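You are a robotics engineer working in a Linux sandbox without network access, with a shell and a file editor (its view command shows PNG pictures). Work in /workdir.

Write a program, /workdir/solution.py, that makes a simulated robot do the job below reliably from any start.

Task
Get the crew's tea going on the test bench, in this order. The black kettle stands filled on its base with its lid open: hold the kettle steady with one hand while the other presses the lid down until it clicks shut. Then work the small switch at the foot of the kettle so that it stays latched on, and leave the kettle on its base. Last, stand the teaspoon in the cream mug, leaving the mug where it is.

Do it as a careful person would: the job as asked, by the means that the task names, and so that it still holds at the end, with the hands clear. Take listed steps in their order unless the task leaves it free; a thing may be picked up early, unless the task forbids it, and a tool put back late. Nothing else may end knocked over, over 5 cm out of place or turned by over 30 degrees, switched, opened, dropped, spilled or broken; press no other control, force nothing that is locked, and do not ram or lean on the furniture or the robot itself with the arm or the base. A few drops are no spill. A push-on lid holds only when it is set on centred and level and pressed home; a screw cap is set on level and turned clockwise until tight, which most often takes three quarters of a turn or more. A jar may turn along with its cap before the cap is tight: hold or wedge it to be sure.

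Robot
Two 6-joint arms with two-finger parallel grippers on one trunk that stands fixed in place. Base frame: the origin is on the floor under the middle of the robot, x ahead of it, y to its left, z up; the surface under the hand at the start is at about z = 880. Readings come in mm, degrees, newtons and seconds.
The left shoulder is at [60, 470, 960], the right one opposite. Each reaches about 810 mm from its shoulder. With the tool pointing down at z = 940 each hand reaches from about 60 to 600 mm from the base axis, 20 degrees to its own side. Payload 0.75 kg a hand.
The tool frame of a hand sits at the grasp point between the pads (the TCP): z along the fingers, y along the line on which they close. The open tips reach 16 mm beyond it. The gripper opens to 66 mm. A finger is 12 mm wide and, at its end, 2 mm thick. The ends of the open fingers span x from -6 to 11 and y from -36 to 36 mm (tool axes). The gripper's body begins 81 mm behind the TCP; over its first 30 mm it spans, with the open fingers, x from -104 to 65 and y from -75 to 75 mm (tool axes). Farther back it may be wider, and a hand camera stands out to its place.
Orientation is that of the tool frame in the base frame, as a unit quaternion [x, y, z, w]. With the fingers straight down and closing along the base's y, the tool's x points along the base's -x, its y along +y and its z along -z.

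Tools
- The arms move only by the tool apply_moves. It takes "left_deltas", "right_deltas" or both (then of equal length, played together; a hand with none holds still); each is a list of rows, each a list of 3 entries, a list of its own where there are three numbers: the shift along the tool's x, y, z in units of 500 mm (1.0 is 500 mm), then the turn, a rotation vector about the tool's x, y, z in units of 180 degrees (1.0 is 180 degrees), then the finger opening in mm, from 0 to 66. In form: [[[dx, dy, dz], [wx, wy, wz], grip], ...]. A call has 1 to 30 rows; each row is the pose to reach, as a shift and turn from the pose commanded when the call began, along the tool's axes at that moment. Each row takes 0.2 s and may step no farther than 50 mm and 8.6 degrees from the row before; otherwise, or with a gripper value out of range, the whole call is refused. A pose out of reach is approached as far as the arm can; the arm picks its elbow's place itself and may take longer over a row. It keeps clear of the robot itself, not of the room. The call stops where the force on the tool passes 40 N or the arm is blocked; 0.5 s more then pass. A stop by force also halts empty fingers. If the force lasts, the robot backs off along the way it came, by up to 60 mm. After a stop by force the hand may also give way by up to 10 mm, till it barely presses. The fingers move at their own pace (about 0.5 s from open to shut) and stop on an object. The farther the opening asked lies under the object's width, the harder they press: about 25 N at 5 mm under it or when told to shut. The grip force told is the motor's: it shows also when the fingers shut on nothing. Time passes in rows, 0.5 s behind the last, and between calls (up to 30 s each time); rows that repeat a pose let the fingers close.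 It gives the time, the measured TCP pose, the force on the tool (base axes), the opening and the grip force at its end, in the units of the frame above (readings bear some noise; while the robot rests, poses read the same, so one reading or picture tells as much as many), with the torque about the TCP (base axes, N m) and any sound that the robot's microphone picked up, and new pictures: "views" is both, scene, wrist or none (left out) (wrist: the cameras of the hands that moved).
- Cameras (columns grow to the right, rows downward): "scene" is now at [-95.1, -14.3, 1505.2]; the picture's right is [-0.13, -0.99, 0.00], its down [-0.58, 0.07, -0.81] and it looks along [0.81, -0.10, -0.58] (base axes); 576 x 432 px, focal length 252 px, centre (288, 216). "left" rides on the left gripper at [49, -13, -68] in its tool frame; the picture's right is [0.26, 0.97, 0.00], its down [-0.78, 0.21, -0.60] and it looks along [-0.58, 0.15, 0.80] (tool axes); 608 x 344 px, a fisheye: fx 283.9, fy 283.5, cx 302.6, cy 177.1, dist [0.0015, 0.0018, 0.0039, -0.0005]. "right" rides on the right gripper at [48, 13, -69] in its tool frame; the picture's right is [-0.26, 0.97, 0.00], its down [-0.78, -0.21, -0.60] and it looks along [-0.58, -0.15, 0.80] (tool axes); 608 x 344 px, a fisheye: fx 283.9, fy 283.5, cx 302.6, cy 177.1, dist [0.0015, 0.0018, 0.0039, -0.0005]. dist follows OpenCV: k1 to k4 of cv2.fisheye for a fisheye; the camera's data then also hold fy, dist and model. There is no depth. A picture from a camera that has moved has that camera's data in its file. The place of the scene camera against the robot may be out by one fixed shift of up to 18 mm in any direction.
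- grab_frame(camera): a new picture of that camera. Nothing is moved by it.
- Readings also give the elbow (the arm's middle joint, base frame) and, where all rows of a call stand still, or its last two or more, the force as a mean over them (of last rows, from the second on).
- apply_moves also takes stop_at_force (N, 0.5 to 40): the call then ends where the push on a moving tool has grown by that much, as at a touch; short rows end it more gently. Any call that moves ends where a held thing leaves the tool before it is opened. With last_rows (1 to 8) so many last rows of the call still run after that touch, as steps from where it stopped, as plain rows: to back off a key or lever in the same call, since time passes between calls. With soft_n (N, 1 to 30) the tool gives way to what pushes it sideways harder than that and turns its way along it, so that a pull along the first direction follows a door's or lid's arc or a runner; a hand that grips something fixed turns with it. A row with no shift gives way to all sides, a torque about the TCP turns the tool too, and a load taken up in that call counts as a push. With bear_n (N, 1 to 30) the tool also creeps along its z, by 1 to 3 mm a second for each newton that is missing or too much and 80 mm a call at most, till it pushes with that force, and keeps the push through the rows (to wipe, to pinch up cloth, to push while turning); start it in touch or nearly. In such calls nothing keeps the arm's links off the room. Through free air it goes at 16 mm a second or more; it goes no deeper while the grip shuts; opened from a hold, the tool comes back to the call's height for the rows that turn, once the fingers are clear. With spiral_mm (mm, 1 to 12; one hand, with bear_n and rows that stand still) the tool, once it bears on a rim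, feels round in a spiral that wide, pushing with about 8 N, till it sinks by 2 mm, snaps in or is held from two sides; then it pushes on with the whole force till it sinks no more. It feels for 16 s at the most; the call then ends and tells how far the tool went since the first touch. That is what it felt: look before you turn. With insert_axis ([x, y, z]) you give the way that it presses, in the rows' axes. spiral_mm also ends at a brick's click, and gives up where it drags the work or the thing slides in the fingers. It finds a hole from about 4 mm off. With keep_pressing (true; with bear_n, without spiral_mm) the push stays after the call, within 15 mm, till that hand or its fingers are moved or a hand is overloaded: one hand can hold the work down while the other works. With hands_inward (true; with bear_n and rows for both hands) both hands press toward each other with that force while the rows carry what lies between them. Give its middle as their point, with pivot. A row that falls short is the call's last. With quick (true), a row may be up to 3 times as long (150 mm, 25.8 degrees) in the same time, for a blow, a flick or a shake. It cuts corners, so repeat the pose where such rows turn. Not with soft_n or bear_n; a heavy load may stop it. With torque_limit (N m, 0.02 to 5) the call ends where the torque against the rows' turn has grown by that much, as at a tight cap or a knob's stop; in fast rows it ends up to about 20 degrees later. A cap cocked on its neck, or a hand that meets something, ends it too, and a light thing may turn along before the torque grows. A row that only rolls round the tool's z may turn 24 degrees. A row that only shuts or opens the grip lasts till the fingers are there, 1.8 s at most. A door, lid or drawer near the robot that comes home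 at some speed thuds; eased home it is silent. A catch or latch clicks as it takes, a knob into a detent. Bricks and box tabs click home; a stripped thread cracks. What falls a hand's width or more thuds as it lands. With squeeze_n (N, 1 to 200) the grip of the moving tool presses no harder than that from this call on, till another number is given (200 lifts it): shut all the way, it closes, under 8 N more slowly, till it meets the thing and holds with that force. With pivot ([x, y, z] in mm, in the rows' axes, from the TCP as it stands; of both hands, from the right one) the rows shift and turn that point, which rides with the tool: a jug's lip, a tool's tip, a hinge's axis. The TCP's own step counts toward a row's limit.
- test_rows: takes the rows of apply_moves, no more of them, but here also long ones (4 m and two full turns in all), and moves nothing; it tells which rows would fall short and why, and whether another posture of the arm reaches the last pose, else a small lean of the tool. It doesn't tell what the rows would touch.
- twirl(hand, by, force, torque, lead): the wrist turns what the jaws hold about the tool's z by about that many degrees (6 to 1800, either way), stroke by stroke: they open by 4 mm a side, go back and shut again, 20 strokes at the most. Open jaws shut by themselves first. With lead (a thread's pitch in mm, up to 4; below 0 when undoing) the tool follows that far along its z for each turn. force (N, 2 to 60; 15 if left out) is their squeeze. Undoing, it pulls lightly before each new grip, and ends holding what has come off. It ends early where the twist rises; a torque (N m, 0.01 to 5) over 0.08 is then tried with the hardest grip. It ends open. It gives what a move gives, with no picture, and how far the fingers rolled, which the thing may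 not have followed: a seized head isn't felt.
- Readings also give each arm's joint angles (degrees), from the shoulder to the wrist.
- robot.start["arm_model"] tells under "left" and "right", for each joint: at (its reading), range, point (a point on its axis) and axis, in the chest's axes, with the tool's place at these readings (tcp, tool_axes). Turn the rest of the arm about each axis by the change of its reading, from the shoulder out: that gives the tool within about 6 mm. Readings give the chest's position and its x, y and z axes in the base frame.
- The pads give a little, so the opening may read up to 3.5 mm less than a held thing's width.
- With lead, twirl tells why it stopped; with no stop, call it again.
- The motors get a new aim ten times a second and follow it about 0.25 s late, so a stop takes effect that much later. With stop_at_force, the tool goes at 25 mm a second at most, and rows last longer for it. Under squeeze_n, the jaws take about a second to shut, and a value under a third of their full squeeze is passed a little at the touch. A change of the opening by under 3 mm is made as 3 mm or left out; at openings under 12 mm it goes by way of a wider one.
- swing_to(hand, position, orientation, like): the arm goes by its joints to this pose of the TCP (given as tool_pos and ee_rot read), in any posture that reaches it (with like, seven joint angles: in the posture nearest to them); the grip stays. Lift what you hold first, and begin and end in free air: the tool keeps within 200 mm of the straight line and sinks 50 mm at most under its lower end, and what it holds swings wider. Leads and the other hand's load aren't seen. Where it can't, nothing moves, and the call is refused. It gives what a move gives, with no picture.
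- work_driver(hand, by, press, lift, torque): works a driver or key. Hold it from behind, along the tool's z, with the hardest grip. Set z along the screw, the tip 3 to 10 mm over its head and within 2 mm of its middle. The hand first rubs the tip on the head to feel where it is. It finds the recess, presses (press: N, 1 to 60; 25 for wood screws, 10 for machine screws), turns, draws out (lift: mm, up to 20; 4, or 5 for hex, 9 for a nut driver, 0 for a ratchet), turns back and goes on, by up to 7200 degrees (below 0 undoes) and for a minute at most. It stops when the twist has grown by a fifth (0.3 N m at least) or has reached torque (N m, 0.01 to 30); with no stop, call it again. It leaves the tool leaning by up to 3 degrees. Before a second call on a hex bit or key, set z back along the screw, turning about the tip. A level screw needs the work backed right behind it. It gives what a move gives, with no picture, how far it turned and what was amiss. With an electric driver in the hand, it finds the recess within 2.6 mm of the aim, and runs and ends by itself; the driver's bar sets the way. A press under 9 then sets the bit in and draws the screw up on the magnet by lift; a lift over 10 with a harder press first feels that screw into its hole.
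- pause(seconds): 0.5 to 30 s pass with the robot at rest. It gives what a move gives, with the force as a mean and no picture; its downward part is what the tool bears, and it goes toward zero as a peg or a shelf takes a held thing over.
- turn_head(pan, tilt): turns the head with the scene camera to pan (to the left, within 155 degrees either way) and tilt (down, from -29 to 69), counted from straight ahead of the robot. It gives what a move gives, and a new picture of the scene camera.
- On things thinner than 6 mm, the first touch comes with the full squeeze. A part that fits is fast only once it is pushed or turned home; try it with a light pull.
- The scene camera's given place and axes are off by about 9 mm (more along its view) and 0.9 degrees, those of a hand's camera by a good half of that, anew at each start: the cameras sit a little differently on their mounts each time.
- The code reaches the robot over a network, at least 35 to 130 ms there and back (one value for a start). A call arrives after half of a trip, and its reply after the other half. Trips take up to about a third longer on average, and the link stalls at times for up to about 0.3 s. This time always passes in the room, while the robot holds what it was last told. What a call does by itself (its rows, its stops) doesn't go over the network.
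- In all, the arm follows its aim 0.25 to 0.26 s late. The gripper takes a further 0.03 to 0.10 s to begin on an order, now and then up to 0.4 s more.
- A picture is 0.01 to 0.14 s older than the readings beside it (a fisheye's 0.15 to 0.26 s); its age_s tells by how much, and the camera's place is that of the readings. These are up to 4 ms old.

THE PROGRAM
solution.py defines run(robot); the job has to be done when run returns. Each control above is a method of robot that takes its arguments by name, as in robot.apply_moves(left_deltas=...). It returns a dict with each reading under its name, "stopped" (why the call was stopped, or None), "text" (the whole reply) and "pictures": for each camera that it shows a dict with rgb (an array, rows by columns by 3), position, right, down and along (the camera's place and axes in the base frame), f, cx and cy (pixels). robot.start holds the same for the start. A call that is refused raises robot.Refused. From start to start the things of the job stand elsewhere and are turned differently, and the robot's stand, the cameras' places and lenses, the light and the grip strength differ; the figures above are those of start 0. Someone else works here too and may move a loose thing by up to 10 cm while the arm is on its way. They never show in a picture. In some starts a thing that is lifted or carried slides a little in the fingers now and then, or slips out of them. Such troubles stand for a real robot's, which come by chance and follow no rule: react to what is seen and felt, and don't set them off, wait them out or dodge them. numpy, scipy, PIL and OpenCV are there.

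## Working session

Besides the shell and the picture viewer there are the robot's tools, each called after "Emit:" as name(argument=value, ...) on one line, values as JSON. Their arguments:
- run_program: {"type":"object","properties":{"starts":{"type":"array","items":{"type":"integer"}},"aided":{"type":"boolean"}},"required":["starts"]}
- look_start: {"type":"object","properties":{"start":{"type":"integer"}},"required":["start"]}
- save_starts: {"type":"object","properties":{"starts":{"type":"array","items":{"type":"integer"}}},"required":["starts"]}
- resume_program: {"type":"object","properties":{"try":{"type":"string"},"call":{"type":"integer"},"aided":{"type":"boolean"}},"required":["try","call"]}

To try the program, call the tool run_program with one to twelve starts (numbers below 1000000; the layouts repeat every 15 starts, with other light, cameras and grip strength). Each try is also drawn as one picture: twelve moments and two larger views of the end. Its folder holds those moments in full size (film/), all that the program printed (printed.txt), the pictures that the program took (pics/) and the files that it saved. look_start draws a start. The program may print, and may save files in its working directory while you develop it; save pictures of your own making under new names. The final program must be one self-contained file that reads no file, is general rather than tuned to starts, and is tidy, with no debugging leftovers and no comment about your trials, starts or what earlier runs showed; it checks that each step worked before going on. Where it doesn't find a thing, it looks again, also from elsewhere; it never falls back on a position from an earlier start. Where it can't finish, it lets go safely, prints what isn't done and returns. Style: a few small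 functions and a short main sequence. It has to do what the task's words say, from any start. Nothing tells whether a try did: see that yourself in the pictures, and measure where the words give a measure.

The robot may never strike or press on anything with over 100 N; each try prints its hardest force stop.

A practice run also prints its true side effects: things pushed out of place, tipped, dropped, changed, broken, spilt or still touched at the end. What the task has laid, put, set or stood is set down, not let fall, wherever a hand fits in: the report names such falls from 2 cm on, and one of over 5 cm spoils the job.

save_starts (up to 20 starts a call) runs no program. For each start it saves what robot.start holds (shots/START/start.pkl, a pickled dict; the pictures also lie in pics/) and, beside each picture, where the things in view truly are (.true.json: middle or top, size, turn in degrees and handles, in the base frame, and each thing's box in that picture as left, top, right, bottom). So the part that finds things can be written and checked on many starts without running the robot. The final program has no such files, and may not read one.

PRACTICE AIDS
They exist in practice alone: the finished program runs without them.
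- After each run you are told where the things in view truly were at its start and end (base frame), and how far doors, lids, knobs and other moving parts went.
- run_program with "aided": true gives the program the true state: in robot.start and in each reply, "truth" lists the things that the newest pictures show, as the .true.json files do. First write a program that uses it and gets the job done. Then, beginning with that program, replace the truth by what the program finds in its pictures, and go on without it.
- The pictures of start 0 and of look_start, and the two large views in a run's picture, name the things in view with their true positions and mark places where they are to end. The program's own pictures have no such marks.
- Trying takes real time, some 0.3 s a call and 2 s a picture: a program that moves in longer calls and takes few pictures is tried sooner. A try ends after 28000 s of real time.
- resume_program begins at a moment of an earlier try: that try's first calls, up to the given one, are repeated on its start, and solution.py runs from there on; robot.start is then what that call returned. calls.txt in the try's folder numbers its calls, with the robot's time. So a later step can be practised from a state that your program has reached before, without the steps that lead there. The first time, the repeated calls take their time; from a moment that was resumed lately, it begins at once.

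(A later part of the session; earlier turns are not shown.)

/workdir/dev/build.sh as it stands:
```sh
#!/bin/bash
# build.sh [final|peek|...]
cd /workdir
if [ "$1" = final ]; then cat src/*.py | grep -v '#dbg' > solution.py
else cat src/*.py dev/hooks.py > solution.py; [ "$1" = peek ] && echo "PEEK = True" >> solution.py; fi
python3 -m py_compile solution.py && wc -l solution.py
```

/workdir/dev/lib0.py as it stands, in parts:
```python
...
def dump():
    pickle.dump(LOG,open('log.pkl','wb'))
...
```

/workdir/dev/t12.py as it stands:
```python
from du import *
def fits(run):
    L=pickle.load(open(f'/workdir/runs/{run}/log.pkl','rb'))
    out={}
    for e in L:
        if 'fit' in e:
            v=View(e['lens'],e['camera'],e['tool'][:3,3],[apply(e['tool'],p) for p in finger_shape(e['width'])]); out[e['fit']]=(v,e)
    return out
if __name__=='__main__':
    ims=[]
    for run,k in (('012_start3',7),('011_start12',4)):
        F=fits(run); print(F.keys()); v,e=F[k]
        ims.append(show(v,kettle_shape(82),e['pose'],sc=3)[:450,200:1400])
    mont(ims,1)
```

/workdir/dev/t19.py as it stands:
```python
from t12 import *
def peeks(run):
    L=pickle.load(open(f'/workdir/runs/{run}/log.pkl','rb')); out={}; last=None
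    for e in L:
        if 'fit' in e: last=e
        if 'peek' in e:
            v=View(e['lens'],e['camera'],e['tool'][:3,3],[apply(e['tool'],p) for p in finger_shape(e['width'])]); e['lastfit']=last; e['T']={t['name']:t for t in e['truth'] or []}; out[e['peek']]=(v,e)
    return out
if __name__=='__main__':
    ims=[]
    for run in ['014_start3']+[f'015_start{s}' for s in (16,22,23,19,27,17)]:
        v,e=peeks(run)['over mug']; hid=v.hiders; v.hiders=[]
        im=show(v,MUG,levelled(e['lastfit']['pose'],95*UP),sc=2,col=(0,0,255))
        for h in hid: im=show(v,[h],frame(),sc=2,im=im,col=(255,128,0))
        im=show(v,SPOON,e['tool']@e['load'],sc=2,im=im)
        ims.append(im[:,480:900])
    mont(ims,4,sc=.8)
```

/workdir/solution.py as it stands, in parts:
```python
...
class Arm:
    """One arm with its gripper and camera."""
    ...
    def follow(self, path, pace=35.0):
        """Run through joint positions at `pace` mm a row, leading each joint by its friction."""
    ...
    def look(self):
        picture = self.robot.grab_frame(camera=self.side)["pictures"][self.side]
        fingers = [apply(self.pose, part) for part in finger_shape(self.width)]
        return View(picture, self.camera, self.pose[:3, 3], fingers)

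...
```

```bash
cd /workdir; cat src/e_*.py src/f_*.py src/z_*.py
```

```text
# ---------------------------------------------------------------- the arms

JOINTS = [0, 1, 3, 4, 5, 6]  # the readings that belong to real joints
FRICTION = np.array([0.1, 0.8, 0.45, 0.15, 0.2, 0.15])  # degrees by which each joint trails its command
SAG = np.array([0.0, -0.9, -0.15, 0.0, 0.0, 0.0])  # degrees that make up for the arm's weight
RISE = np.array([0.0, -10.0, -4.0, 0.0, 14.0, 0.0])  # degrees that lift the hand
OPEN, EMPTY = 66.0, 0.7  # finger openings


def arched(begin, end):
    """A path in joint angles that rises on its way."""
    height = min(1.0, abs(end - begin).max() / 40)
    return list(np.linspace(begin, end, 12) + height * np.outer(np.sin(np.linspace(0, np.pi, 12)), RISE))[1:]


class Arm:
    """One arm with its gripper and camera."""

    def __init__(self, robot, side):
        self.robot, self.side = robot, side
        model = robot.start["arm_model"][side]
        chest = frame(robot.start["chest position"], np.transpose(robot.start["chest axes"]))
        self.zero, self.limits = (np.array(model[key])[JOINTS] for key in ("at", "range"))
        self.points = apply(chest, model["point"])[JOINTS]
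        self.axes = unit(np.array(model["axis"]) @ chest[:3, :3].T)[JOINTS]
        self.tool = chest @ frame(model["tcp"], Rot.from_matrix(np.transpose(model["tool_axes"])).as_matrix())
        self.way, self.opening, self.clicks = np.zeros(6), OPEN, 0
        self.load = None  # the pose of a carried thing in the tool frame
        self.taken_from = None  # the joint angles at which it was picked up
        self.read(robot.start)
        self.home = self.joints
        self.camera, share = camera_offset(robot.start["pictures"][side], self.pose)
        note(side, "camera", self.camera, share)  #dbg

    def read(self, reply):
        side = self.side
        self.pose = frame(reply[side + "_tool_pos"], Rot.from_quat(reply[side + "_ee_rot"]).as_matrix())
        self.joints = self.nearest(self.pose, np.array(reply[side + "_joint angles"])[JOINTS], 0)[0]
        self.width, self.stopped = reply[side + "_grip_width"], reply.get("stopped")
        self.clicks += "click" in str(reply.get("heard"))
        if self.width < EMPTY:
            self.load = None
        logreply(self, reply)  #dbg

    def chain(self, joints):
        """Tool pose, and a point and an axis for each joint."""
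        spins = Rot.from_rotvec(self.axes * np.radians(joints - self.zero)[:, None]).as_matrix()
        link, points, axes = frame(), [], []
        for point, axis, spin in zip(self.points, self.axes, spins):
            points.append(apply(link, point))
            axes.append(link[:3, :3] @ axis)
            link = link @ frame(point - spin @ point, spin)
        return link @ self.tool, np.array(points), np.array(axes)

    def nearest(self, pose, joints, margin):
        """Joint angles near the given ones that come closest to a pose, and what they miss it by."""
        for _ in range(40):
            now, points, axes = self.chain(joints)
            miss = np.r_[(pose - now)[:3, 3], 200 * Rot.from_matrix(pose[:3, :3] @ now[:3, :3].T).as_rotvec()]
            if np.linalg.norm(miss) < 0.1:
                break
            rates = np.c_[np.cross(axes, now[:3, 3] - points), 200 * axes]
            step = np.degrees(np.linalg.solve(rates @ rates.T + 100 * np.eye(6), rates @ miss))
            joints = np.clip(joints + step / max(1, abs(step).max() / 25), *(self.limits + [margin, -margin]).T)
        return joints, np.linalg.norm(miss)

    def solve(self, poses, joints, margin=2.5):
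        """Joint angles for one pose after the other, as far as they are within reach."""
        path = []
        for pose in poses:
            joints, miss = self.nearest(pose, joints, margin)
            if miss > 1.5:
                break
            path.append(joints)
        return path

    def follow(self, path, pace=35.0):
        """Run through joint positions at `pace` mm a row, leading each joint by its friction."""
        aims = [self.joints + SAG + FRICTION * self.way]
        for last, joints in zip([self.joints, *path], path):
            self.way = np.clip(self.way + (joints - last) / 0.1, -1, 1)
            begin, end = aims[-1], joints + SAG + FRICTION * self.way
            probes = [self.chain(angles)[0] for angles in np.linspace(begin, end, 5)]
            distance, angle = 4 * np.max([gap(a, b) for a, b in zip(probes, probes[1:])], 0)
            count = int(max(distance / pace, angle / 6, abs(end - begin).max() / 9)) + 1
            aims += list(np.linspace(begin, end, count + 1)[1:])
        poses = [self.chain(joints)[0] for joints in aims + aims[-1:]]
        for i in range(0, len(poses) - 1, 30):
            self.send([np.linalg.inv(poses[i]) @ pose for pose in poses[i + 1:i + 31]])

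    def send(self, steps, **options):
        rows = [[(step[:3, 3] / 500).round(6).tolist(),
                 (Rot.from_matrix(step[:3, :3]).as_rotvec() / np.pi).round(6).tolist(), self.opening] for step in steps]
        self.read(self.robot.apply_moves(**{self.side + "_deltas": rows}, **options))
        if self.stopped:
            self.way = np.zeros(6)
            raise Trouble(f"the {self.side} hand was stopped: {self.stopped}")

    def move(self, *poses, pace=35.0, fully=True):
        """Move in straight lines; if not `fully`, only as far as the arm reaches."""
        line = []
        for begin, end in zip([self.pose, *poses], poses):
            distance, angle = gap(begin, end)
            count = int(max(distance / (0.7 * pace), angle / 4)) + 1
            line += [between(begin, end, (i + 1) / count) for i in range(count)]
        path = self.solve(line, self.joints, margin=1)
        if fully and len(path) < len(line):
            raise Trouble(f"the {self.side} hand cannot reach a pose it needs")
        self.follow(path, pace)
        notemove(self, poses[-1])  #dbg

    def reach(self, pose, pace=35.0, within=2.0):
        """Move to a pose through free air, and correct what the soft joints leave over."""
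        for _ in range(4):
            self.move(pose, pace=pace)
            if gap(self.pose, pose)[0] < within:
                break

    def press(self, poses, done):
        """Go down through poses till `done`, given how far the hand is held up, says so."""
        for pose in poses:
            self.move(pose, pace=5)
            if done((self.pose - pose)[2, 3]):
                return pose
        return None

    def grip(self, opening, squeeze=200):
        self.opening = opening
        self.send([frame()], squeeze_n=squeeze)
        return self.width

    def look(self):
        picture = self.robot.grab_frame(camera=self.side)["pictures"][self.side]
        fingers = [apply(self.pose, part) for part in finger_shape(self.width)]
        return View(picture, self.camera, self.pose[:3, 3], fingers)

    def at_home(self):
        return abs(self.joints - self.home).max() < 5

    def back_off(self):
        """Let go of all but a carried thing, back away and rise above the kettle."""
        if self.at_home():
            return
        if self.load is None:
            if self.opening < OPEN:
                self.grip(OPEN)
            self.move(self.pose @ shift(z=-100), pace=25, fully=False)
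        if self.pose[2, 3] < BENCH + 265:
            self.move(shift(z=BENCH + 270 - self.pose[2, 3]) @ self.pose, fully=False)

    def go_home(self):
        if not self.at_home():
            self.back_off()
            self.follow(arched(self.joints, self.home))


# ---------------------------------------------------------------- the kettle

FIRST_LOOK = [20, 20, 15, 3, 3, 3, 3]  # how far off a guess may be: shift, heading, tilt of the hand
NEXT_LOOK = [10, 10, 10, 2, 2, 2, 2]
LAST_LOOK = [6, 6, 6, 1.5, 1.5, 1.5, 1.5]


def measure_kettle(arm, kettle, station, lid_angle, spread):
    """Measure the kettle from a station given in its own frame, and again while the result surprises."""
    for _ in range(4):
        guess = kettle
        arm.reach(guess @ station, within=8)
        view = arm.look()
        kettle, match = fit(view, view.light, kettle_shape(lid_angle), guess, spread, search=4.5 * spread[0])
        notefit(arm, view, kettle_shape(lid_angle), guess, kettle, match)  #dbg
        if match < 0.55:
            break
        if gap(guess @ station, kettle @ station)[0] < 2.3 * spread[0]:
            return kettle
        note("RELOOK")  #dbg
    raise Trouble(f"the {arm.side} hand's camera does not show the kettle where it should be")


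def hold_kettle(arm, kettle):
    """Grip the handle. Gives the kettle as this hand finds it."""
    grip = frame(HANDLE_GRIP) @ aim(90, 40, 180)
    arm.move(shift(30, 120, 40) @ frame(arm.pose[:3, 3]) @ aim(40, 60, 100))
    kettle = measure_kettle(arm, kettle, grip @ shift(z=-150), LID_OPEN, FIRST_LOOK)
    kettle = measure_kettle(arm, kettle, grip @ shift(z=-55), LID_OPEN, LAST_LOOK)
    arm.reach(kettle @ grip, pace=12)
    if not 15 < arm.grip(0) < 32:
        raise Trouble("the kettle's handle is not between the fingers")
    return levelled(kettle, HANDLE_GRIP)


def on_knob(lid_angle, slant):
    """The tool's pose on the lid's knob, in the kettle's frame.

    `slant` is its angle to the open lid. The less that is, the farther out the fingers keep to clear the lid.
    """
    swivel, dip = np.interp(lid_angle, [30, LID_OPEN], [0, 12]), np.interp(lid_angle, [0, 45], [28, slant])
    return HINGE @ turn("x", lid_angle) @ frame(KNOB + (3 - slant / 5) * UP) @ aim(swivel, dip, 0) @ shift(-3.5, 0, -8)


def take_knob(arm, kettle):
    """Shut the fingers lightly on the open lid's knob. Gives the kettle as this hand finds it, and the slant."""
    station = shift(-130, 45, -5) @ on_knob(LID_OPEN, 0) @ turn("x", 35)
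    arm.follow([arm.nearest(kettle @ shift(-20, 45, 40) @ station, arm.home + [80, 20, 0, -80, -20, 0], 3)[0]])
    kettle = measure_kettle(arm, kettle, station, LID_OPEN, FIRST_LOOK)
    for slant in range(10, -3, -2):
        if arm.solve([kettle @ shift(6, -4) @ on_knob(LID_OPEN, slant)], arm.joints):
            break
    note("slant", slant)  #dbg
    kettle = measure_kettle(arm, kettle, shift(-90, 15) @ on_knob(LID_OPEN, slant), LID_OPEN, NEXT_LOOK)
    kettle = measure_kettle(arm, kettle, shift(-45) @ on_knob(LID_OPEN, slant), LID_OPEN, LAST_LOOK)
    arm.grip(50)
    arm.reach(kettle @ on_knob(LID_OPEN, slant), pace=10, within=3)
    peek(arm, 'at knob')  #dbg
    arm.grip(0, squeeze=6)
    peek(arm, "gripped")  #dbg
    return kettle, slant


def shut_lid(survey, left, right):
    """The right hand holds the handle while the left one leads the lid down and presses it home."""
    left.go_home()
    if left.clicks + right.clicks:
        return
    kettle = hold_kettle(right, survey.find("open kettle"))
    kettle, slant = take_knob(left, kettle)
    left.move(*(kettle @ on_knob(angle, slant) for angle in range(76, 21, -6)), pace=12)
    way_home = [kettle @ on_knob(angle, slant) for angle in range(16, -25, -4)]
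    left.press(way_home, lambda lag: lag > (2 if left.clicks else 15))
    peek(left, "pressed")  #dbg
    left.grip(50)
    left.move(shift(z=40) @ left.pose, fully=False)
    if not left.clicks:
        raise Trouble("the lid did not click")


def lamp_lit(view, kettle):
    """Whether the switch glows blue."""
    blue = cv2.GaussianBlur(view.colour[..., 2] - view.colour[..., 0], (0, 0), 2.5)
    paddle = apply(kettle @ SWITCH, SWITCH_TOP + box(range(-20, 7), range(-12, 13), [-4]))
    note("lamp", float(np.nanmax(view.sample(blue, paddle - view.eye)) - np.median(blue)))  #dbg
    return (view.sample(blue, paddle - view.eye) > np.median(blue) + 0.15).any()


def switch_on(survey, arm):
    """Press the switch down with the shut fingers till it clicks, and see that its lamp stays lit."""
    kettle = survey.find("kettle")
    with suppress(NotFound):  # the kettle will soon boil, so what comes next is looked for now
        survey.find("mug")
        survey.find("spoon")
    on_switch = SWITCH @ frame(SWITCH_TOP) @ aim(180, 55, 90) @ shift(-3.5, 0, -16)
    near = shift(z=8) @ on_switch @ shift(z=-45)
    arm.move(kettle @ shift(-130, -200, 240) @ aim(60, 50, 130))
    kettle = measure_kettle(arm, kettle, on_switch @ shift(z=-130), 0, FIRST_LOOK)
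    kettle = measure_kettle(arm, kettle, near, 0, LAST_LOOK)
    if not lamp_lit(arm.look(), kettle):
        arm.grip(0)
        arm.reach(shift(z=22) @ kettle @ on_switch, pace=12, within=8)
        before, way_down = arm.clicks, [shift(z=z) @ kettle @ on_switch for z in range(8, -25, -4)]
        arm.press(way_down, lambda lag: arm.clicks > before or lag > 10)
        arm.move(shift(z=22) @ kettle @ on_switch, kettle @ near)
        arm.grip(OPEN)
    peek(arm, "after switch")  #dbg
    if not lamp_lit(arm.look(), kettle):
        raise Trouble("the switch's lamp is not lit")


# ---------------------------------------------------------------- the job

def attempt(survey, step):
    """Run a step, and afresh with new pictures if it goes wrong. Tells whether it worked."""
    for _ in range(5):
        try:
            step()
            return True
        except (Trouble, survey.robot.Refused) as trouble:
            print(trouble)
            note("TROUBLE", trouble)  #dbg
            survey.forget()
            if isinstance(trouble, NotFound):
                break
    return False


def give_up(left, right):
    left.go_home()
    right.go_home()
    lay_back(right)
    right.go_home()


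def run(robot):
    left, right = Arm(robot, "left"), Arm(robot, "right")
    survey = Survey(robot, left, right)
    steps = {"shutting the lid": lambda: shut_lid(survey, left, right),
             "switching the kettle on": lambda: switch_on(survey, right),
             "standing the spoon in the mug": lambda: stand_spoon(survey, right)}
    for name in list(steps):
        if not attempt(survey, steps[name]):
            attempt(survey, lambda: give_up(left, right))
            print("Not done:", ", ".join(steps))
            return
        del steps[name]
    print("The lid is shut, the kettle was switched on and the spoon stands in the mug.")
```

```bash
cd /workdir; cat src/g_*.py; cat dev/hooks.py
```

```text
# ---------------------------------------------------------------- the spoon

PINCH_AT = np.array([-32.0, 0.0, 0.0])  # where the fingertips meet the bench, in the spoon's frame
LIFT = 140.0
FLAT = 4.0  # at a smaller opening the handle is held by its faces rather than its edges
OVER_MUG = shift(z=MUG_HEIGHT + 30)
FINGERS = box([-5, 10], [-16, 16], [16])
HAND = np.vstack([box([-25, 22], [-48, 0, 48], [-40]), box([-104, -60, -20, 20, 65], [-75, -25, 25, 75], [-81, -115]),
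                  ring(50, -160, n=8), ring(50, -215, n=8)])


def clearance(points, kettle, mug):
    """Least distance of points from the kettle and from the mug, whichever way its handle stands."""
    posts = [(kettle, 90, 30), (kettle, 75, 245), (kettle @ shift(y=-100), 38, 210),
             (kettle @ SWITCH @ shift(112), 20, 45), (mug, MUG_RADIUS, MUG_HEIGHT), (mug, 72, 80)]
    heights = points[:, 2] - BENCH
    return min(np.maximum(np.linalg.norm(points[:, :2] - foot[:2, 3], axis=1) - radius, heights - height).min()
               for foot, radius, height in posts)


def crowding(arm, path, points, kettle, mug):
    """A cost that grows as the forearm, or points that ride with the tool, come near the kettle or the mug."""
    cost = 0
    for joints in path:
        pose, hinges, _ = arm.chain(joints)
        forearm = np.linspace(hinges[2], apply(pose, [0, 0, -200]), 6) - 60 * UP
        cost += max(0, 35 - clearance(np.vstack([apply(pose, points), forearm]), kettle, mug)) ** 2 / 6
    return cost


def pinch(lean, skew):
    """The tool's pose at the spoon's handle, in the spoon's frame, with the fingertips on the bench."""
    return frame(PINCH_AT) @ aim(skew, 90 - lean, 0) @ shift(-8.5, 0, -16)


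def swung(aside, down):
    """The spoon, in its own frame, swung about the pinch."""
    return frame(PINCH_AT) @ turn("z", aside) @ turn("y", down) @ frame(-PINCH_AT)


def standing(heading, load):
    """The tool's pose, in the mug's frame, that stands the spoon on the mug's floor."""
    spoon = turn("z", heading + 180) @ shift(5, 0, MUG_FLOOR + 2) @ turn("y", 78) @ frame(-SPOON_TIP)
    return spoon @ np.linalg.inv(load)


def sighting(heading, load):
    """A pose much like that one, from which the mug shows above the fingers."""
    dip = np.degrees(np.arcsin(-standing(heading, load)[2, 2]))
    return shift(z=MUG_HEIGHT) @ aim(heading, min(dip + 22, 60), 180) @ shift(10, 0, -164)


def plan_pinch(arm, spoon, kettle, mug):
    """The best lean and skew for taking the spoon, and the joint angles above it."""
    plans = []
    for lean in (10, 20, 0, 30, 37):
        for skew, roll in ((0, 100), (0, -100), (14, 100), (-14, -100), (14, -100), (-14, 100)):
            pose = spoon @ pinch(lean, skew)
            poses = [pose @ shift(20, 0, -150), pose @ shift(z=-60), pose, shift(z=LIFT) @ pose]
            path = arm.solve(poses, arm.home + [45, 30, 0, 0, -30, roll], margin=8)
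            if len(path) == len(poses) and min(joints[4] for joints in path) > 12:
                cost = crowding(arm, path, np.vstack([FINGERS, HAND]), kettle, mug)
                plans.append((cost + (lean - 14) ** 2 / 10 + 20 * abs(skew), lean, skew, path[0]))
                note("", lean, skew, roll, round(plans[-1][0]), loud=False)  #dbg
    if not plans:
        raise Trouble("the spoon lies out of reach")
    return min(plans, key=lambda plan: plan[0])[1:]


def plan_standing(arm, kettle, mug):
    """The best heading for standing the spoon in the mug, and the joint angles from which to see the mug."""
    plans, points = [], np.vstack([FINGERS, HAND, apply(arm.load, SPOON_TIP)])
    for heading in range(-30, 151, 15):
        pose = mug @ standing(heading, arm.load)
        poses = [mug @ sighting(heading, arm.load), OVER_MUG @ pose, pose]
        for roll in (130, -130):
            path = arm.solve(poses, arm.home + [30, 30, 0, 0.4 * roll, -50, roll], margin=8)
            if len(path) == len(poses) and min(joints[4] for joints in path) > 20:
                cost = crowding(arm, path, HAND[6:], kettle, mug)
                cost += crowding(arm, arched(arm.joints, path[0]), points, kettle, mug)
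                plans.append((cost + abs(path[0] - arm.joints).sum() / 10 + abs(heading - 75) / 3, heading, path[0]))
    if not plans:
        raise Trouble("the mug stands out of reach")
    note("standing plans", sorted((round(p[0]), p[1]) for p in plans)[:4])  #dbg
    return min(plans, key=lambda plan: plan[0])[1:]


def handle_end(view, image, spoon):
    """How far along the spoon's axis the end of its handle shows from where it should be."""
    offsets = np.arange(40, -7, -1)
    line = apply(spoon, box(offsets + SPOON_END, [-2, 0, 2], [2])).reshape(-1, 3, 3)
    metal = np.nan_to_num(-2 * view.sample(image, line - view.eye).mean(1) - 0.5)
    return offsets[np.cumsum(metal + 0.01 * np.sign(offsets)).argmax()]


def measure_spoon(arm, view, guess, search):
    image = not_metal(view)
    spoon, match = fit(view, image, SPOON, guess, [10, 10, 1.5, 4, 2, 2, 2], search)
    notefit(arm, view, SPOON, guess, spoon, match)  #dbg
    if match < 0.42:
        raise Trouble("the hand's camera does not show the spoon where it should be")
    note("  end", handle_end(view, image, spoon))  #dbg
    spoon = levelled(spoon @ shift(handle_end(view, image, spoon)), PINCH_AT)
    return shift(z=BENCH - spoon[2, 3]) @ spoon


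def search_spoon(arm, guess):
    """The spoon's pose by the hand's camera, even if it has been moved."""
    view = arm.look()
    rough, match = spot_spoon(view, guess[:2, 3], (160, 160))
    note("  rough", float(match), apply(rough, PINCH_AT))  #dbg
    if match < (0.25 if gap(rough, guess)[0] < 50 else 0.4):
        raise Trouble("the hand's camera does not show the spoon")
    return measure_spoon(arm, view, rough, 12)


def pinch_spoon(arm, spoon, grasp):
    """Close in on the handle, lower the fingertips till they feel the bench, and shut them."""
    arm.reach(spoon @ grasp @ shift(z=-55), within=8)
    spoon = measure_spoon(arm, arm.look(), spoon, 36)
    arm.opening = 38
    arm.reach(shift(z=13) @ spoon @ grasp, pace=18, within=6)
    peek(arm, "low")  #dbg
    pose = measure_spoon(arm, arm.look(), spoon, 24) @ grasp
    arm.opening = 24
    arm.move(shift(z=6) @ pose, pace=5)
    pressed = arm.press([shift(z=z) @ pose for z in range(2, -24, -4)], lambda lag: lag > 3)
    if pressed is None:
        raise Trouble("the bench was not felt")
    arm.send([np.linalg.inv(pressed) @ arm.pose] * 2)
    notemove(arm, pose)  #dbg
    peek(arm, "touched")  #dbg
    if not EMPTY < arm.grip(0) < 12:
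        note("width", arm.width)  #dbg
        raise Trouble("the spoon is not between the fingers")


def lift_spoon(arm, load):
    """Lift the spoon. If the fingers have rolled it on its side, its bowl points aside: see which way."""
    arm.load, arm.taken_from = load, arm.joints
    peek(arm, "pinched")  #dbg
    arm.move(shift(z=LIFT) @ arm.pose, pace=20)
    peek(arm, "lifted")  #dbg
    check_load(arm)
    if arm.width < FLAT:
        view = arm.look()

        def match(way):
            rolled = frame(PINCH_AT + 7.4 * UP) @ turn("y", -5.3) @ turn("x", 90 * way) @ turn("y", 9.4)
            guess = arm.pose @ load @ rolled @ frame(-PINCH_AT - 4.5 * UP)
            return fit(view, not_metal(view), SPOON[1:3], guess, [1, 1, 1, 0.5, 0.5, 0.5, 0.5], 6, 1)[1]

        arm.load = load @ swung(8.6 * max((1, -1), key=match), -6)
        note("FLAT", float(match(1)), float(match(-1)))  #dbg


def take_spoon(arm, spoon, kettle, mug):
    """Pick the spoon up, anew if it is moved, missed or lost."""
    arm.back_off()
    for _ in range(5):
        lean, skew, above = plan_pinch(arm, spoon, kettle, mug)
        note("pinch", lean, skew)  #dbg
        arm.opening = OPEN
        arm.follow(arched(arm.joints, above))
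        planned, spoon = spoon, search_spoon(arm, spoon)
        distance, angle = gap(planned, spoon)
        if distance > 45 or angle > 15:
            note("AGAIN moved", distance, angle)  #dbg
            continue
        try:
            pinch_spoon(arm, spoon, pinch(lean, skew))
            return lift_spoon(arm, np.linalg.inv(pinch(lean, 0)))
        except Trouble as trouble:
            if arm.load is not None:
                raise
            print(trouble)
            note("AGAIN", trouble)  #dbg
            arm.grip(38)
            arm.move(spoon @ pinch(lean, skew) @ shift(z=-120), fully=False)
    raise Trouble("the spoon could not be picked up")


def lay_back(arm):
    """Put a held spoon down where it was taken."""
    if arm.load is not None:
        place = arm.chain(arm.taken_from)[0]
        arm.follow(arched(arm.joints, arm.nearest(shift(z=LIFT) @ place, arm.taken_from, 1)[0]))
        arm.move(shift(z=6) @ place, pace=14)
        arm.grip(34)
        arm.load = None


def check_load(arm):
    if arm.load is None:
        raise Trouble("the spoon has slipped from the fingers")


def measure_load(arm, view):
    """How the spoon has swung in the fingers: through the gap between them, its bowl is a glittering patch."""
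    check_load(arm)
    if arm.width < FLAT:
        return arm.load
    glitter = np.minimum(abs(cv2.Laplacian(cv2.GaussianBlur(view.colour[..., 1], (0, 0), 1), cv2.CV_32F)) / 0.04, 1)
    side = np.sign(apply(np.linalg.inv(arm.pose @ arm.load), view.eye)[1])
    strips = SPOON_BOWL + box([-16, -8, 0, 8, 16, 36, 42, 48], -side * np.arange(-3, 19, 1.5), [0]).reshape(8, -1, 3)

    def match(load):
        seen = np.nan_to_num(view.sample(glitter, apply(arm.pose @ load, strips) - view.eye))
        on_bowl, past_tip = seen[:5].mean(0), seen[5:].mean(0)
        return np.convolve(on_bowl - past_tip, np.full(5, 0.2), "valid").max()

    loads = [arm.load @ swung(0, down) for down in range(-15, 31)]
    load, score = best_of((load, match(load) - gap(load, arm.load)[1] / 100) for load in loads)
    note("load", float(score), [l is load for l in loads].index(True) - 15)  #dbg
    return load if score > 0.6 else arm.load


def measure_mug(arm, view, guess):
    mug, match = fit(view, view.not_cream, MUG, guess, [20, 20, 15, 0.01, 2, 2, 2], search=90, tries=4)
    notefit(arm, view, MUG, guess, mug, match)  #dbg
    if match < 0.6:
        raise Trouble("the hand's camera does not show the mug where it should be")
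    return levelled(mug, MUG_HEIGHT * UP)


def mug_below(view, mug, spoon):
    """Whether the mug's colour shows past the fingers and the spoon, where its mouth should be."""
    mouth = apply(mug, lathe(*((radius, MUG_HEIGHT) for radius in range(4, 48, 2)))) - view.eye
    for part in view.hiders + [apply(spoon, part) for part in SPOON]:
        mouth = mouth[(unit(mouth) @ cone(part - view.eye)[1].T).max(1) > 0]
    yellow = cv2.GaussianBlur(view.colour[..., 1] - view.colour[..., 2], (0, 0), 1.5)
    seen = view.sample(yellow - np.median(yellow), mouth)
    note("below", int(np.isfinite(seen).sum()), float(np.sum(seen > 0.07) / max(1, np.isfinite(seen).sum())))  #dbg
    return np.sum(seen > 0.07) >= np.isfinite(seen).sum() // 30


def spoon_shows(view, mug):
    """Whether a thin line crosses the mug's far inside wall."""
    away = np.degrees(np.arctan2(*(mug[:3, 3] - view.eye)[1::-1]))
    wall = [ring(MUG_RADIUS - 4, z, n=200)[60:141] for z in range(62, 88, 3)]
    shade = view.sample(view.colour[..., 1], apply(frame(mug[:3, 3]) @ turn("z", away - 180), wall) - view.eye)
    lines = np.nan_to_num(abs(2 * shade[:, 4:-4] - shade[:, :-8] - shade[:, 8:]))
    note("shows", float(np.median(lines.max(1))))  #dbg
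    return np.median(lines.max(1)) > 0.16


def carry_over_mug(arm, kettle, mug):
    """Bring the spoon upright over the mug. Gives the mug, and the tool's pose for standing the spoon in it."""
    heading, joints = plan_standing(arm, kettle, mug)
    arm.follow(arched(arm.joints, joints))
    mug = measure_mug(arm, arm.look(), mug)
    for again in range(3):
        arm.reach(mug @ sighting(heading, arm.load), within=8)
        view = arm.look()
        before, mug = mug, measure_mug(arm, view, mug)
        peek(arm, "sighted")  #dbg
        pose = mug @ standing(heading, measure_load(arm, view))
        arm.reach(OVER_MUG @ pose, within=4)
        peek(arm, "over mug")  #dbg
        check_load(arm)
        if again and gap(before, mug)[0] < 12 or mug_below(arm.look(), mug, arm.pose @ arm.load):
            return mug, pose
    raise Trouble("the mug does not stay under the spoon")


def stand_spoon(survey, arm):
    kettle, mug = survey.find("kettle"), survey.find("mug")
    if arm.load is None:
        take_spoon(arm, survey.find("spoon"), kettle, mug)
    mug, pose = carry_over_mug(arm, kettle, mug)
    try:
        arm.move(pose, pace=12)
    except Trouble:
        if arm.load is not None:  # else it may have slid into the mug, which is looked at below
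            raise
    peek(arm, "in mug")  #dbg
    arm.grip(30)
    arm.load = None
    peek(arm, "released")  #dbg
    arm.move(shift(z=50) @ arm.pose @ shift(z=-75), pace=18, fully=False)
    arm.grip(OPEN)
    peek(arm, "end")  #dbg
    view = arm.look()
    if not spoon_shows(view, measure_mug(arm, view, mug)):
        raise Trouble("the spoon does not show in the mug")
    arm.move(arm.pose @ shift(z=-80), fully=False)




import pickle, traceback
np.set_printoptions(precision=1, suppress=True, linewidth=200)
LOG, NOTES, FITS = [], [], [0]
VERBOSE = False
def note(*a, loud=True):
    s = " ".join(f"{x:.2f}" if isinstance(x, float) else str(x) for x in a)
    NOTES.append(s)
    if loud and VERBOSE: print(s)
def logreply(arm, r):
    LOG.append({k: v for k, v in r.items() if k not in ("pictures", "text", "arm_model")})
    arm.last = r
    if r.get("heard") or r.get("stopped"): note("  !!", arm.side, r.get("clock"), r.get("heard"), r.get("stopped"))
def notemove(arm, pose):
    note("   mv", arm.side[0], "t", arm.last.get("clock"), arm.pose[:3, 3], "err", (arm.pose - pose)[:3, 3], round(gap(arm.pose, pose)[1], 1), "f", np.array(arm.last[arm.side + "_contact_force"]), "w", arm.width, "q", arm.joints.round(0), loud=False)
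def draw(view, shape, pose, im=None, col=(0, 255, 0)):
    if im is None: im = ((view.lens["rgb"][:, :, ::-1] / 255.) ** .65 * 255).astype("uint8")
    u, v = view.pixels(outline(view, shape, pose)[0] - view.eye)
    for a, b in zip(u, v):
        if np.isfinite(a): cv2.circle(im, (int(a + .5), int(b + .5)), 1, col, -1)
    return im
def notefit(arm, view, shape, guess, pose, match):
    FITS[0] += 1
    tilt = np.degrees(Rot.from_matrix(pose[:3, :3]).as_rotvec())
    note("fit", FITS[0], arm.side[0], pose[:3, 3], tilt, "moved at tcp", apply(pose @ np.linalg.inv(guess), view.pivot) - view.pivot, round(match, 2))
    cv2.imwrite(f"fit{FITS[0]:02d}.jpg", draw(view, shape, pose))
    LOG.append(dict(fit=FITS[0], lens=view.lens, camera=arm.camera, tool=arm.pose, width=arm.width, guess=guess, pose=pose))
def peek(arm, tag, cams=None):
    if not PEEK: return
    for cam in cams or [arm.side]:
        r = arm.robot.grab_frame(camera=cam)
        cv2.imwrite(f"peek{len(NOTES):03d}_{cam}.jpg", ((r["pictures"][cam]["rgb"][:, :, ::-1] / 255.) ** .65 * 255).astype("uint8"))
    LOG.append(dict(peek=tag, lens=r["pictures"][cam], camera=arm.camera, tool=arm.pose, width=arm.width, load=arm.load, truth=r.get("truth")))
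    note("peek", len(NOTES), tag, "w", arm.width, " ".join(f"{t['name'][-5:]}:{t['now']}" if "now" in t else f"{t['name'][-5:]}:{np.array(t['centre'],int)}/{t.get('yaw')}/{t.get('tilt')}" for t in r.get("truth", []) if t["name"] in ("kettle", "kettle lid", "kettle switch", "teaspoon", "mug")))
PEEK = False
_send = Arm.send
_run = run
def run(robot):
    try: _run(robot)
    except Exception: note(traceback.format_exc()); print(traceback.format_exc()[-600:])
    open("notes.txt", "w").write("\n".join(NOTES) + "\n"); pickle.dump(LOG, open("log.pkl", "wb"))
```

```bash
cd /workdir; ls runs | tail -8; cat runs/030_start67/notes.txt | cut -c1-220 | head -120; ls runs/030_start67 runs/030_start67/pics
```

```text
025_start63
025_start75
025_start87
026_start109
029_start108
030_start64
030_start67
030_start78
left camera [2.2 1.6 1. ] 0.99
right camera [ 0.9  1.9 17.3] 1.00
survey open kettle [ 697.5 -334.2  880.8] 53 0.48
survey open kettle [378.6 149.2 883.4] 0 0.95
   mv r t 18.10 [ 330.4 -349.7 1199.6] err [-3.9 -0.5  1.6] 0.40 f [11.5  0.3 12.6] w 66.10 q [ 16. -26.  93.  11.  85.  78.]
   mv r t 21.80 [ 378.4  -89.6 1132.8] err [ 1.6  0.1 -3.6] 0.40 f [-13.2 -10.3  -6.9] w 66.10 q [ 36.   6.  82.  43.  65. 117.]
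fit 1 r [367.2 160.7 900.2] [ 2.8  4.2 -3.4] moved at tcp [-6.2 -0.6  8.2] 0.99
   mv r t 24.00 [ 371.6  -12.6 1086.5] err [ 0.6  2.1 -0.7] 0.40 f [-12.4 -13.8  -5.4] w 66.10 q [ 44.  15.  81.  47.  53. 121.]
fit 2 r [366.8 155.9 895.8] [ 2.4  5.2 -3.8] moved at tcp [ 1.7 -3.8 -3.5] 0.97
   mv r t 26.50 [ 372.3   23.9 1049.3] err [-0.2 -1.2 -0.9] 0.30 f [-12.1 -15.7  -2.7] w 66.10 q [ 47.  21.  78.  47.  48. 121.]
   mv l t 33.90 [ 241.4  121.  1179.1] err [ 0.7 -1.4  2.3] 0.30 f [-2.2 11.4 -6.2] w 66.10 q [ 90.  -6.  98. -67.  83.   7.]
fit 3 l [402.5 171.6 898.9] [ 3.1 -3.1 -0.3] moved at tcp [ 8.4 -0.9 -1.5] 0.88
slant 10
   mv l t 37.50 [ 291.1   91.3 1180.2] err [ 1.7 -0.5 -0.8] 0.20 f [-1.5 12.1  0. ] w 66.10 q [  84.   15.   95. -101.  100.   26.]
fit 4 l [395.4 154.8 898.6] [ 0.7 -5.3 -1. ] moved at tcp [-18.6  -3.6  -1.6] 0.76
   mv l t 39.10 [ 314.5   72.5 1183.2] err [-0.8  0.1 -0. ] 0.30 f [-3.5 13.8 -2.1] w 66.10 q [  81.   19.   89. -104.   97.   27.]
fit 5 l [380.9 147.2 886.5] [-0.2 -3.9 -1.3] moved at tcp [-7.9 -2.7 -9. ] 0.61
   mv l t 42.50 [ 352.3   68.9 1177. ] err [-0.   0.2 -0.2] 0.10 f [-4.7 14.2 -2.7] w 50.20 q [  77.   21.   87. -104.   92.   29.]
  !! left 47.60 None stopped in row 5 (left hand): the held thing left the tool; the commanded pose is now the measured one
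TROUBLE the left hand was stopped: stopped in row 5 (left hand): the held thing left the tool; the commanded pose is now the measured one
  !! left 48.80 click None
   mv l t 50.80 [ 253.5   63.3 1158.7] err [ 1.2  0.5 -2.2] 0.30 f [ 0.6 13.8 -1.5] w 66.10 q [ 90.  20.  88. -96. 103.  37.]
   mv r t 60.30 [ 375.9  -56.5 1110.8] err [-0.6 -1.6 -0.1] 0.50 f [14.4 13.7  4. ] w 66.10 q [ 39.   9.  84.  46.  58. 121.]
   mv r t 61.50 [ 375.6  -58.4 1148. ] err [-0.3 -1.9 -2. ] 0.40 f [-11.1  -7.4  -9.5] w 66.10 q [ 39.   9.  76.  43.  64. 127.]
survey kettle [ 608.1 -440.2  878.3] 35 0.46
survey kettle [ 616.6 -258.7  880. ] 0 0.00
survey kettle [565.4 530.1 880.7] 6 0.31
TROUBLE the kettle was not found
runs/030_start67:
calls.txt
film
film.png
fit01.jpg
fit02.jpg
fit03.jpg
fit04.jpg
fit05.jpg
log.pkl
notes.txt
pics
printed.txt
solution.py

runs/030_start67/pics:
000_left.json
000_left.png
000_right.json
000_right.png
000_scene.json
000_scene.png
002_right.json
002_right.png
006_right.json
006_right.png
012_right.json
012_right.png
014_right.json
014_right.png
021_left.json
021_left.png
023_left.json
023_left.png
026_left.json
026_left.png
043_right.json
043_right.png
047_right.json
047_right.png
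051_left.json
051_left.png
```

```bash
cd /workdir; cat runs/030_start67/calls.txt | cut -c1-200 | sed -n 18,40p; python3 -c "
import cv2,numpy as np
ims=[cv2.imread(f'runs/030_start67/fit0{i}.jpg') for i in (3,4,5,2)]
cv2.imwrite('/tmp/m.png',np.vstack([np.hstack(ims[:2]),np.hstack(ims[2:])]))"
```

```text
18 37.5 s grab_frame
19 39.1 s apply_moves
20 39.2 s grab_frame
21 40.5 s apply_moves
22 42.5 s apply_moves
23 45.7 s apply_moves
24 47.6 s apply_moves
25 48.8 s apply_moves
26 50.8 s apply_moves
27 57.0 s apply_moves
28 58.1 s apply_moves
29 60.3 s apply_moves
30 61.5 s apply_moves
31 67.3 s apply_moves
32 69.1 s apply_moves
33 69.2 s grab_frame
34 71.2 s apply_moves
35 74.9 s apply_moves
36 74.9 s grab_frame
37 77.8 s apply_moves
38 80.3 s apply_moves
39 80.4 s grab_frame
40 82.8 s apply_moves
```

View /tmp/m.png

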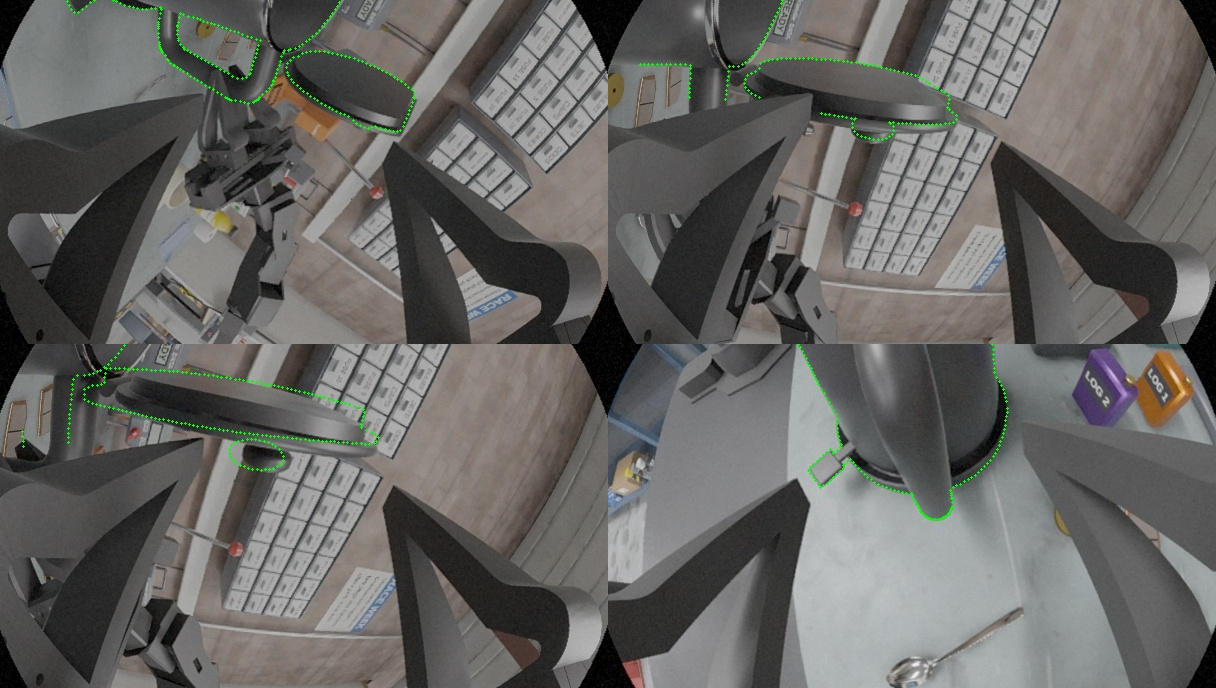

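```bash
cd /workdir; ls -d runs/*start67; for d in runs/*start67; do echo $d; grep -E "camera|^fit [1-5] |slant" $d/notes.txt | cut -c1-150; done; echo; for d in runs/02[3-9]_* runs/030*; do echo -n "$d: "; grep -E "^fit .* l " $d/notes.txt | awk '{printf "%s ", $NF}'; echo; done
```

```text
runs/030_start67
runs/030_start67
left camera [2.2 1.6 1. ] 0.99
right camera [ 0.9  1.9 17.3] 1.00
fit 1 r [367.2 160.7 900.2] [ 2.8  4.2 -3.4] moved at tcp [-6.2 -0.6  8.2] 0.99
fit 2 r [366.8 155.9 895.8] [ 2.4  5.2 -3.8] moved at tcp [ 1.7 -3.8 -3.5] 0.97
fit 3 l [402.5 171.6 898.9] [ 3.1 -3.1 -0.3] moved at tcp [ 8.4 -0.9 -1.5] 0.88
slant 10
fit 4 l [395.4 154.8 898.6] [ 0.7 -5.3 -1. ] moved at tcp [-18.6  -3.6  -1.6] 0.76
fit 5 l [380.9 147.2 886.5] [-0.2 -3.9 -1.3] moved at tcp [-7.9 -2.7 -9. ] 0.61

runs/023_start105: 0.86 0.78 0.87 
runs/023_start106: 0.84 0.81 0.77 
runs/023_start107: 0.91 0.80 0.84 
runs/023_start108: 0.91 0.85 0.83 
runs/023_start109: 0.85 0.73 0.90 
runs/023_start110: 0.87 0.74 0.90 
runs/023_start111: 0.87 0.86 0.92 
runs/023_start112: 0.87 0.77 0.86 
runs/024_start62: 0.67 0.89 0.80 0.89 
runs/024_start71: 0.46 0.89 0.80 0.90 
runs/024_start72: 0.54 0.87 0.84 0.85 
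runs/025_start63: 0.90 0.83 0.82 
runs/025_start75: 0.90 0.73 0.92 
runs/025_start87: 0.92 0.80 0.83 
runs/026_start109: 
runs/029_start108: 
runs/030_start64: 
runs/030_start67: 0.88 0.76 0.61 
runs/030_start78: grep: runs/026_start109/notes.txt: No such file or directory
grep: runs/029_start108/notes.txt: No such file or directory
```

```bash
cd /workdir; ls dev; cat dev/t37.py; for d in runs/01[5-9]_* runs/02[0-2]_*; do echo -n "$d: "; grep -E "^fit .* l " $d/notes.txt | awk '{printf "%s ", $NF}'; echo; done 2>/dev/null | column -c 200
```

```text
build.sh
du.py
dv.py
e1.py
e2.py
e3.py
e4.py
e5.py
e6.py
e7.py
fault.py
fing.pkl
fing.py
fr.py
geo.py
hooks.py
kfit.pkl
kin.py
kinlib.py
kmodel.py
kviews.pkl
lib0.py
mont.py
nn.sh
o1.py
o2.py
r1.py
rep.py
t1.py
t10.py
t11.py
t12.py
t13.py
t14.py
t15.py
t16.py
t17.py
t18.py
t19.py
t2.py
t20.py
t21.py
t22.py
t23.py
t24.py
t25.py
t26.py
t27.py
t28.py
t29.py
t3.py
t30.py
t31.py
t32.py
t33.py
t34.py
t35.py
t36.py
t37.py
t38.py
t39.py
t4.py
t40.py
t41.py
t5.py
t6.py
t7.py
t8.py
t9.py
tmp.py
vis.py
from t19 import *
import os
R={}
for run in [r for r in sorted(os.listdir('/workdir/runs')) if r[:3]>=sys.argv[1] and r[:3]!='020']:
    try: F=fits(run)
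    except Exception: continue
    txt=open(f'/workdir/runs/{run}/notes.txt').read()
    m=re.findall(r'standing plans[^\n]*\n(?:[^\n]*\n)*?fit (\d+)',txt)
    ks={'hold':1,'holdN':2,'knob':3,'knob2':4,'knob3':5,'switch':6,'switchN':7,'spoon2':9,'spoon3':10}
    if m: ks['mug']=int(m[0]); ks['mug2']=int(m[0])+1; ks['mugend']=max(F)
    for n,k in ks.items():
        if k not in F: continue
        v,e=F[k]; c=[0,0,{'m':60,'s':5}.get(n[0] if n[:2]!='sw' else 'k',130)]
        a,b=(unit(apply(e[q],c)-v.eye) for q in ('guess','pose'))
        sh=float([l for l in txt.split('\n') if l.startswith(f'fit {k} ')][0].split()[-1])
        R.setdefault(n,[]).append((int(np.arccos(min(1,a@b))*v.f),sh))
    s=re.search(r'survey spoon \[([^\]]*)\]',txt)
    if s and 8 in F: R.setdefault('spoon mm',[]).append((int(np.linalg.norm(np.array(s.group(1).split(),float)[:2]-F[8][1]['pose'][:2,3])),1))
for n,r in R.items(): print(n,'px',sorted(x[0] for x in r)[-8:],'share',sorted(x[1] for x in r)[:5],len(r))bash: column: command not found
```

```bash
cd /workdir; ls runs | tr '\n' ' '; echo; cat dev/t19.py; for d in runs/01[5-9]_* runs/02[0-2]_*; do echo -n "${d#runs/}: "; grep -E "^fit .* l " $d/notes.txt | awk '{printf "%s ", $NF}'; echo -n " | "; done 2>/dev/null; nproc
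```

```text
002_start0 003_start0 004_start0 007_start0 008_start0 009_start0 010_start1 010_start14 010_start3 011_start12 011_start3 012_start3 013_start1 013_start3 013_start7 013_start8 014_start3 015_start16 015_start17 015_start19 015_start22 015_start23 015_start27 016_start3 017_start35 018_start30 018_start36 018_start39 018_start40 018_start41 018_start43 018_start44 019_start36 019_start40 019_start41 020_start40 021_start36 021_start40 021_start45 021_start58 022_start36 022_start45 022_start55 022_start58 023_start105 023_start106 023_start107 023_start108 023_start109 023_start110 023_start111 023_start112 024_start62 024_start71 024_start72 025_start63 025_start75 025_start87 026_start109 029_start108 030_start64 030_start67 030_start78 
from t12 import *
def peeks(run):
    L=pickle.load(open(f'/workdir/runs/{run}/log.pkl','rb')); out={}; last=None
    for e in L:
        if 'fit' in e: last=e
        if 'peek' in e:
            v=View(e['lens'],e['camera'],e['tool'][:3,3],[apply(e['tool'],p) for p in finger_shape(e['width'])]); e['lastfit']=last; e['T']={t['name']:t for t in e['truth'] or []}; out[e['peek']]=(v,e)
    return out
if __name__=='__main__':
    ims=[]
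    for run in ['014_start3']+[f'015_start{s}' for s in (16,22,23,19,27,17)]:
        v,e=peeks(run)['over mug']; hid=v.hiders; v.hiders=[]
        im=show(v,MUG,levelled(e['lastfit']['pose'],95*UP),sc=2,col=(0,0,255))
        for h in hid: im=show(v,[h],frame(),sc=2,im=im,col=(255,128,0))
        im=show(v,SPOON,e['tool']@e['load'],sc=2,im=im)
        ims.append(im[:,480:900])
    mont(ims,4,sc=.8)
015_start16: 0.84 0.91  | 015_start17: 0.85 0.85  | 015_start19: 0.69 0.89  | 015_start22: 0.87 0.86  | 015_start23: 0.84 0.87  | 015_start27: 0.76 0.79  | 016_start3: 0.90 0.86  | 017_start35: 0.82 0.89  | 018_start30: 0.82 0.73  | 018_start36: 0.76 0.91  | 018_start39: 0.78 0.85  | 018_start40: 0.78 0.88  | 018_start41: 0.43 0.47 0.42 0.38 0.78 0.74  | 018_start43: 0.88 0.78  | 018_start44: 0.87 0.81  | 019_start36: 0.88 0.80 0.93  | 019_start40: 0.88 0.79 0.91  | 019_start41: 0.86 0.76 0.96  | 020_start40:  | 021_start36: 0.89 0.79 0.94  | 021_start40: 0.88 0.77 0.91  | 021_start45: 0.87 0.79 0.90  | 021_start58: 0.89 0.81 0.92  | 022_start36: 0.88 0.81 0.92  | 022_start45: 0.89 0.78 0.90  | 022_start55: 0.88 0.77 0.78  | 022_start58: 0.88 0.80 0.90  | 2
```

```bash
cd /workdir; cat dev/t12.py | head -40; ls runs/030_start64/pics runs/030_start78/pics | grep png | tr '\n' ' '; grep -h survey runs/030_start{64,78}/notes.txt | head -20; python3 -c "
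import cv2,numpy as np,glob
ims=[]
for r in ('64','67'):
  fs=sorted(glob.glob(f'runs/030_start{r}/pics/*.png'))
  fs=[f for f in fs if '/000' not in f]
  fs=fs[:3] if r=='64' else fs[-3:]
  print(fs)
  ims.append(np.hstack([((cv2.imread(f)/255.)**.65*255).astype('uint8') for f in fs]))
cv2.imwrite('/tmp/m.png',cv2.resize(np.vstack(ims),None,fx=.8,fy=.8,interpolation=cv2.INTER_AREA))"
```

```text
from du import *
def fits(run):
    L=pickle.load(open(f'/workdir/runs/{run}/log.pkl','rb'))
    out={}
    for e in L:
        if 'fit' in e:
            v=View(e['lens'],e['camera'],e['tool'][:3,3],[apply(e['tool'],p) for p in finger_shape(e['width'])]); out[e['fit']]=(v,e)
    return out
if __name__=='__main__':
    ims=[]
    for run,k in (('012_start3',7),('011_start12',4)):
        F=fits(run); print(F.keys()); v,e=F[k]
        ims.append(show(v,kettle_shape(82),e['pose'],sc=3)[:450,200:1400])
    mont(ims,1)
000_left.png 000_right.png 000_scene.png 002_right.png 006_right.png 010_left.png 000_left.png 000_right.png 000_scene.png 002_right.png 006_right.png 010_left.png survey open kettle [ 667.4 -448.8  880.6] 48 0.47
survey open kettle [ 696.9 -243.5  880. ] 0 0.00
survey open kettle [595.5 536.1 882.9] -6 0.38
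survey open kettle [ 645.  -577.6  880. ] -14 0.16
survey open kettle [668.9 -69.2 875.5] -50 0.68
survey open kettle [576.8 504.6 879.9] 0 0.06
['runs/030_start64/pics/002_right.png', 'runs/030_start64/pics/006_right.png', 'runs/030_start64/pics/010_left.png']
['runs/030_start67/pics/043_right.png', 'runs/030_start67/pics/047_right.png', 'runs/030_start67/pics/051_left.png']
```

View /tmp/m.png

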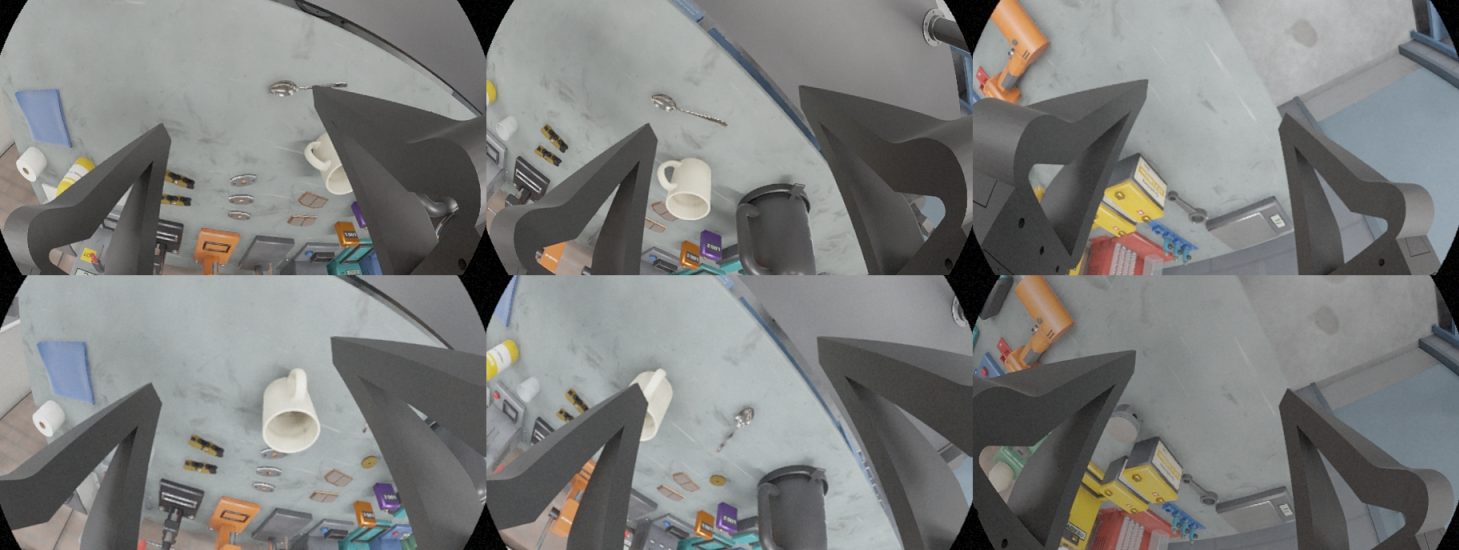

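```bash
cd /workdir; dev/build.sh; cat >> solution.py <<'E'

def run(robot):
    left, right = Arm(robot, "left"), Arm(robot, "right")
    out = []
    for arm, swing, tip in ((right, 30, 0), (right, 60, -10), (right, 55, -32), (left, 60, -32)):
        arm.follow([arm.home + [swing, 0, 0, 0, tip, 0]])
        v = arm.look()
        out.append(dict(lens=v.lens, camera=arm.camera, tool=arm.pose, width=arm.width))
        if tip == -32: arm.follow([arm.home])
    pickle.dump((out, robot.start["truth"]), open("views.pkl", "wb"))
E
```

```text
1036 solution.py
```

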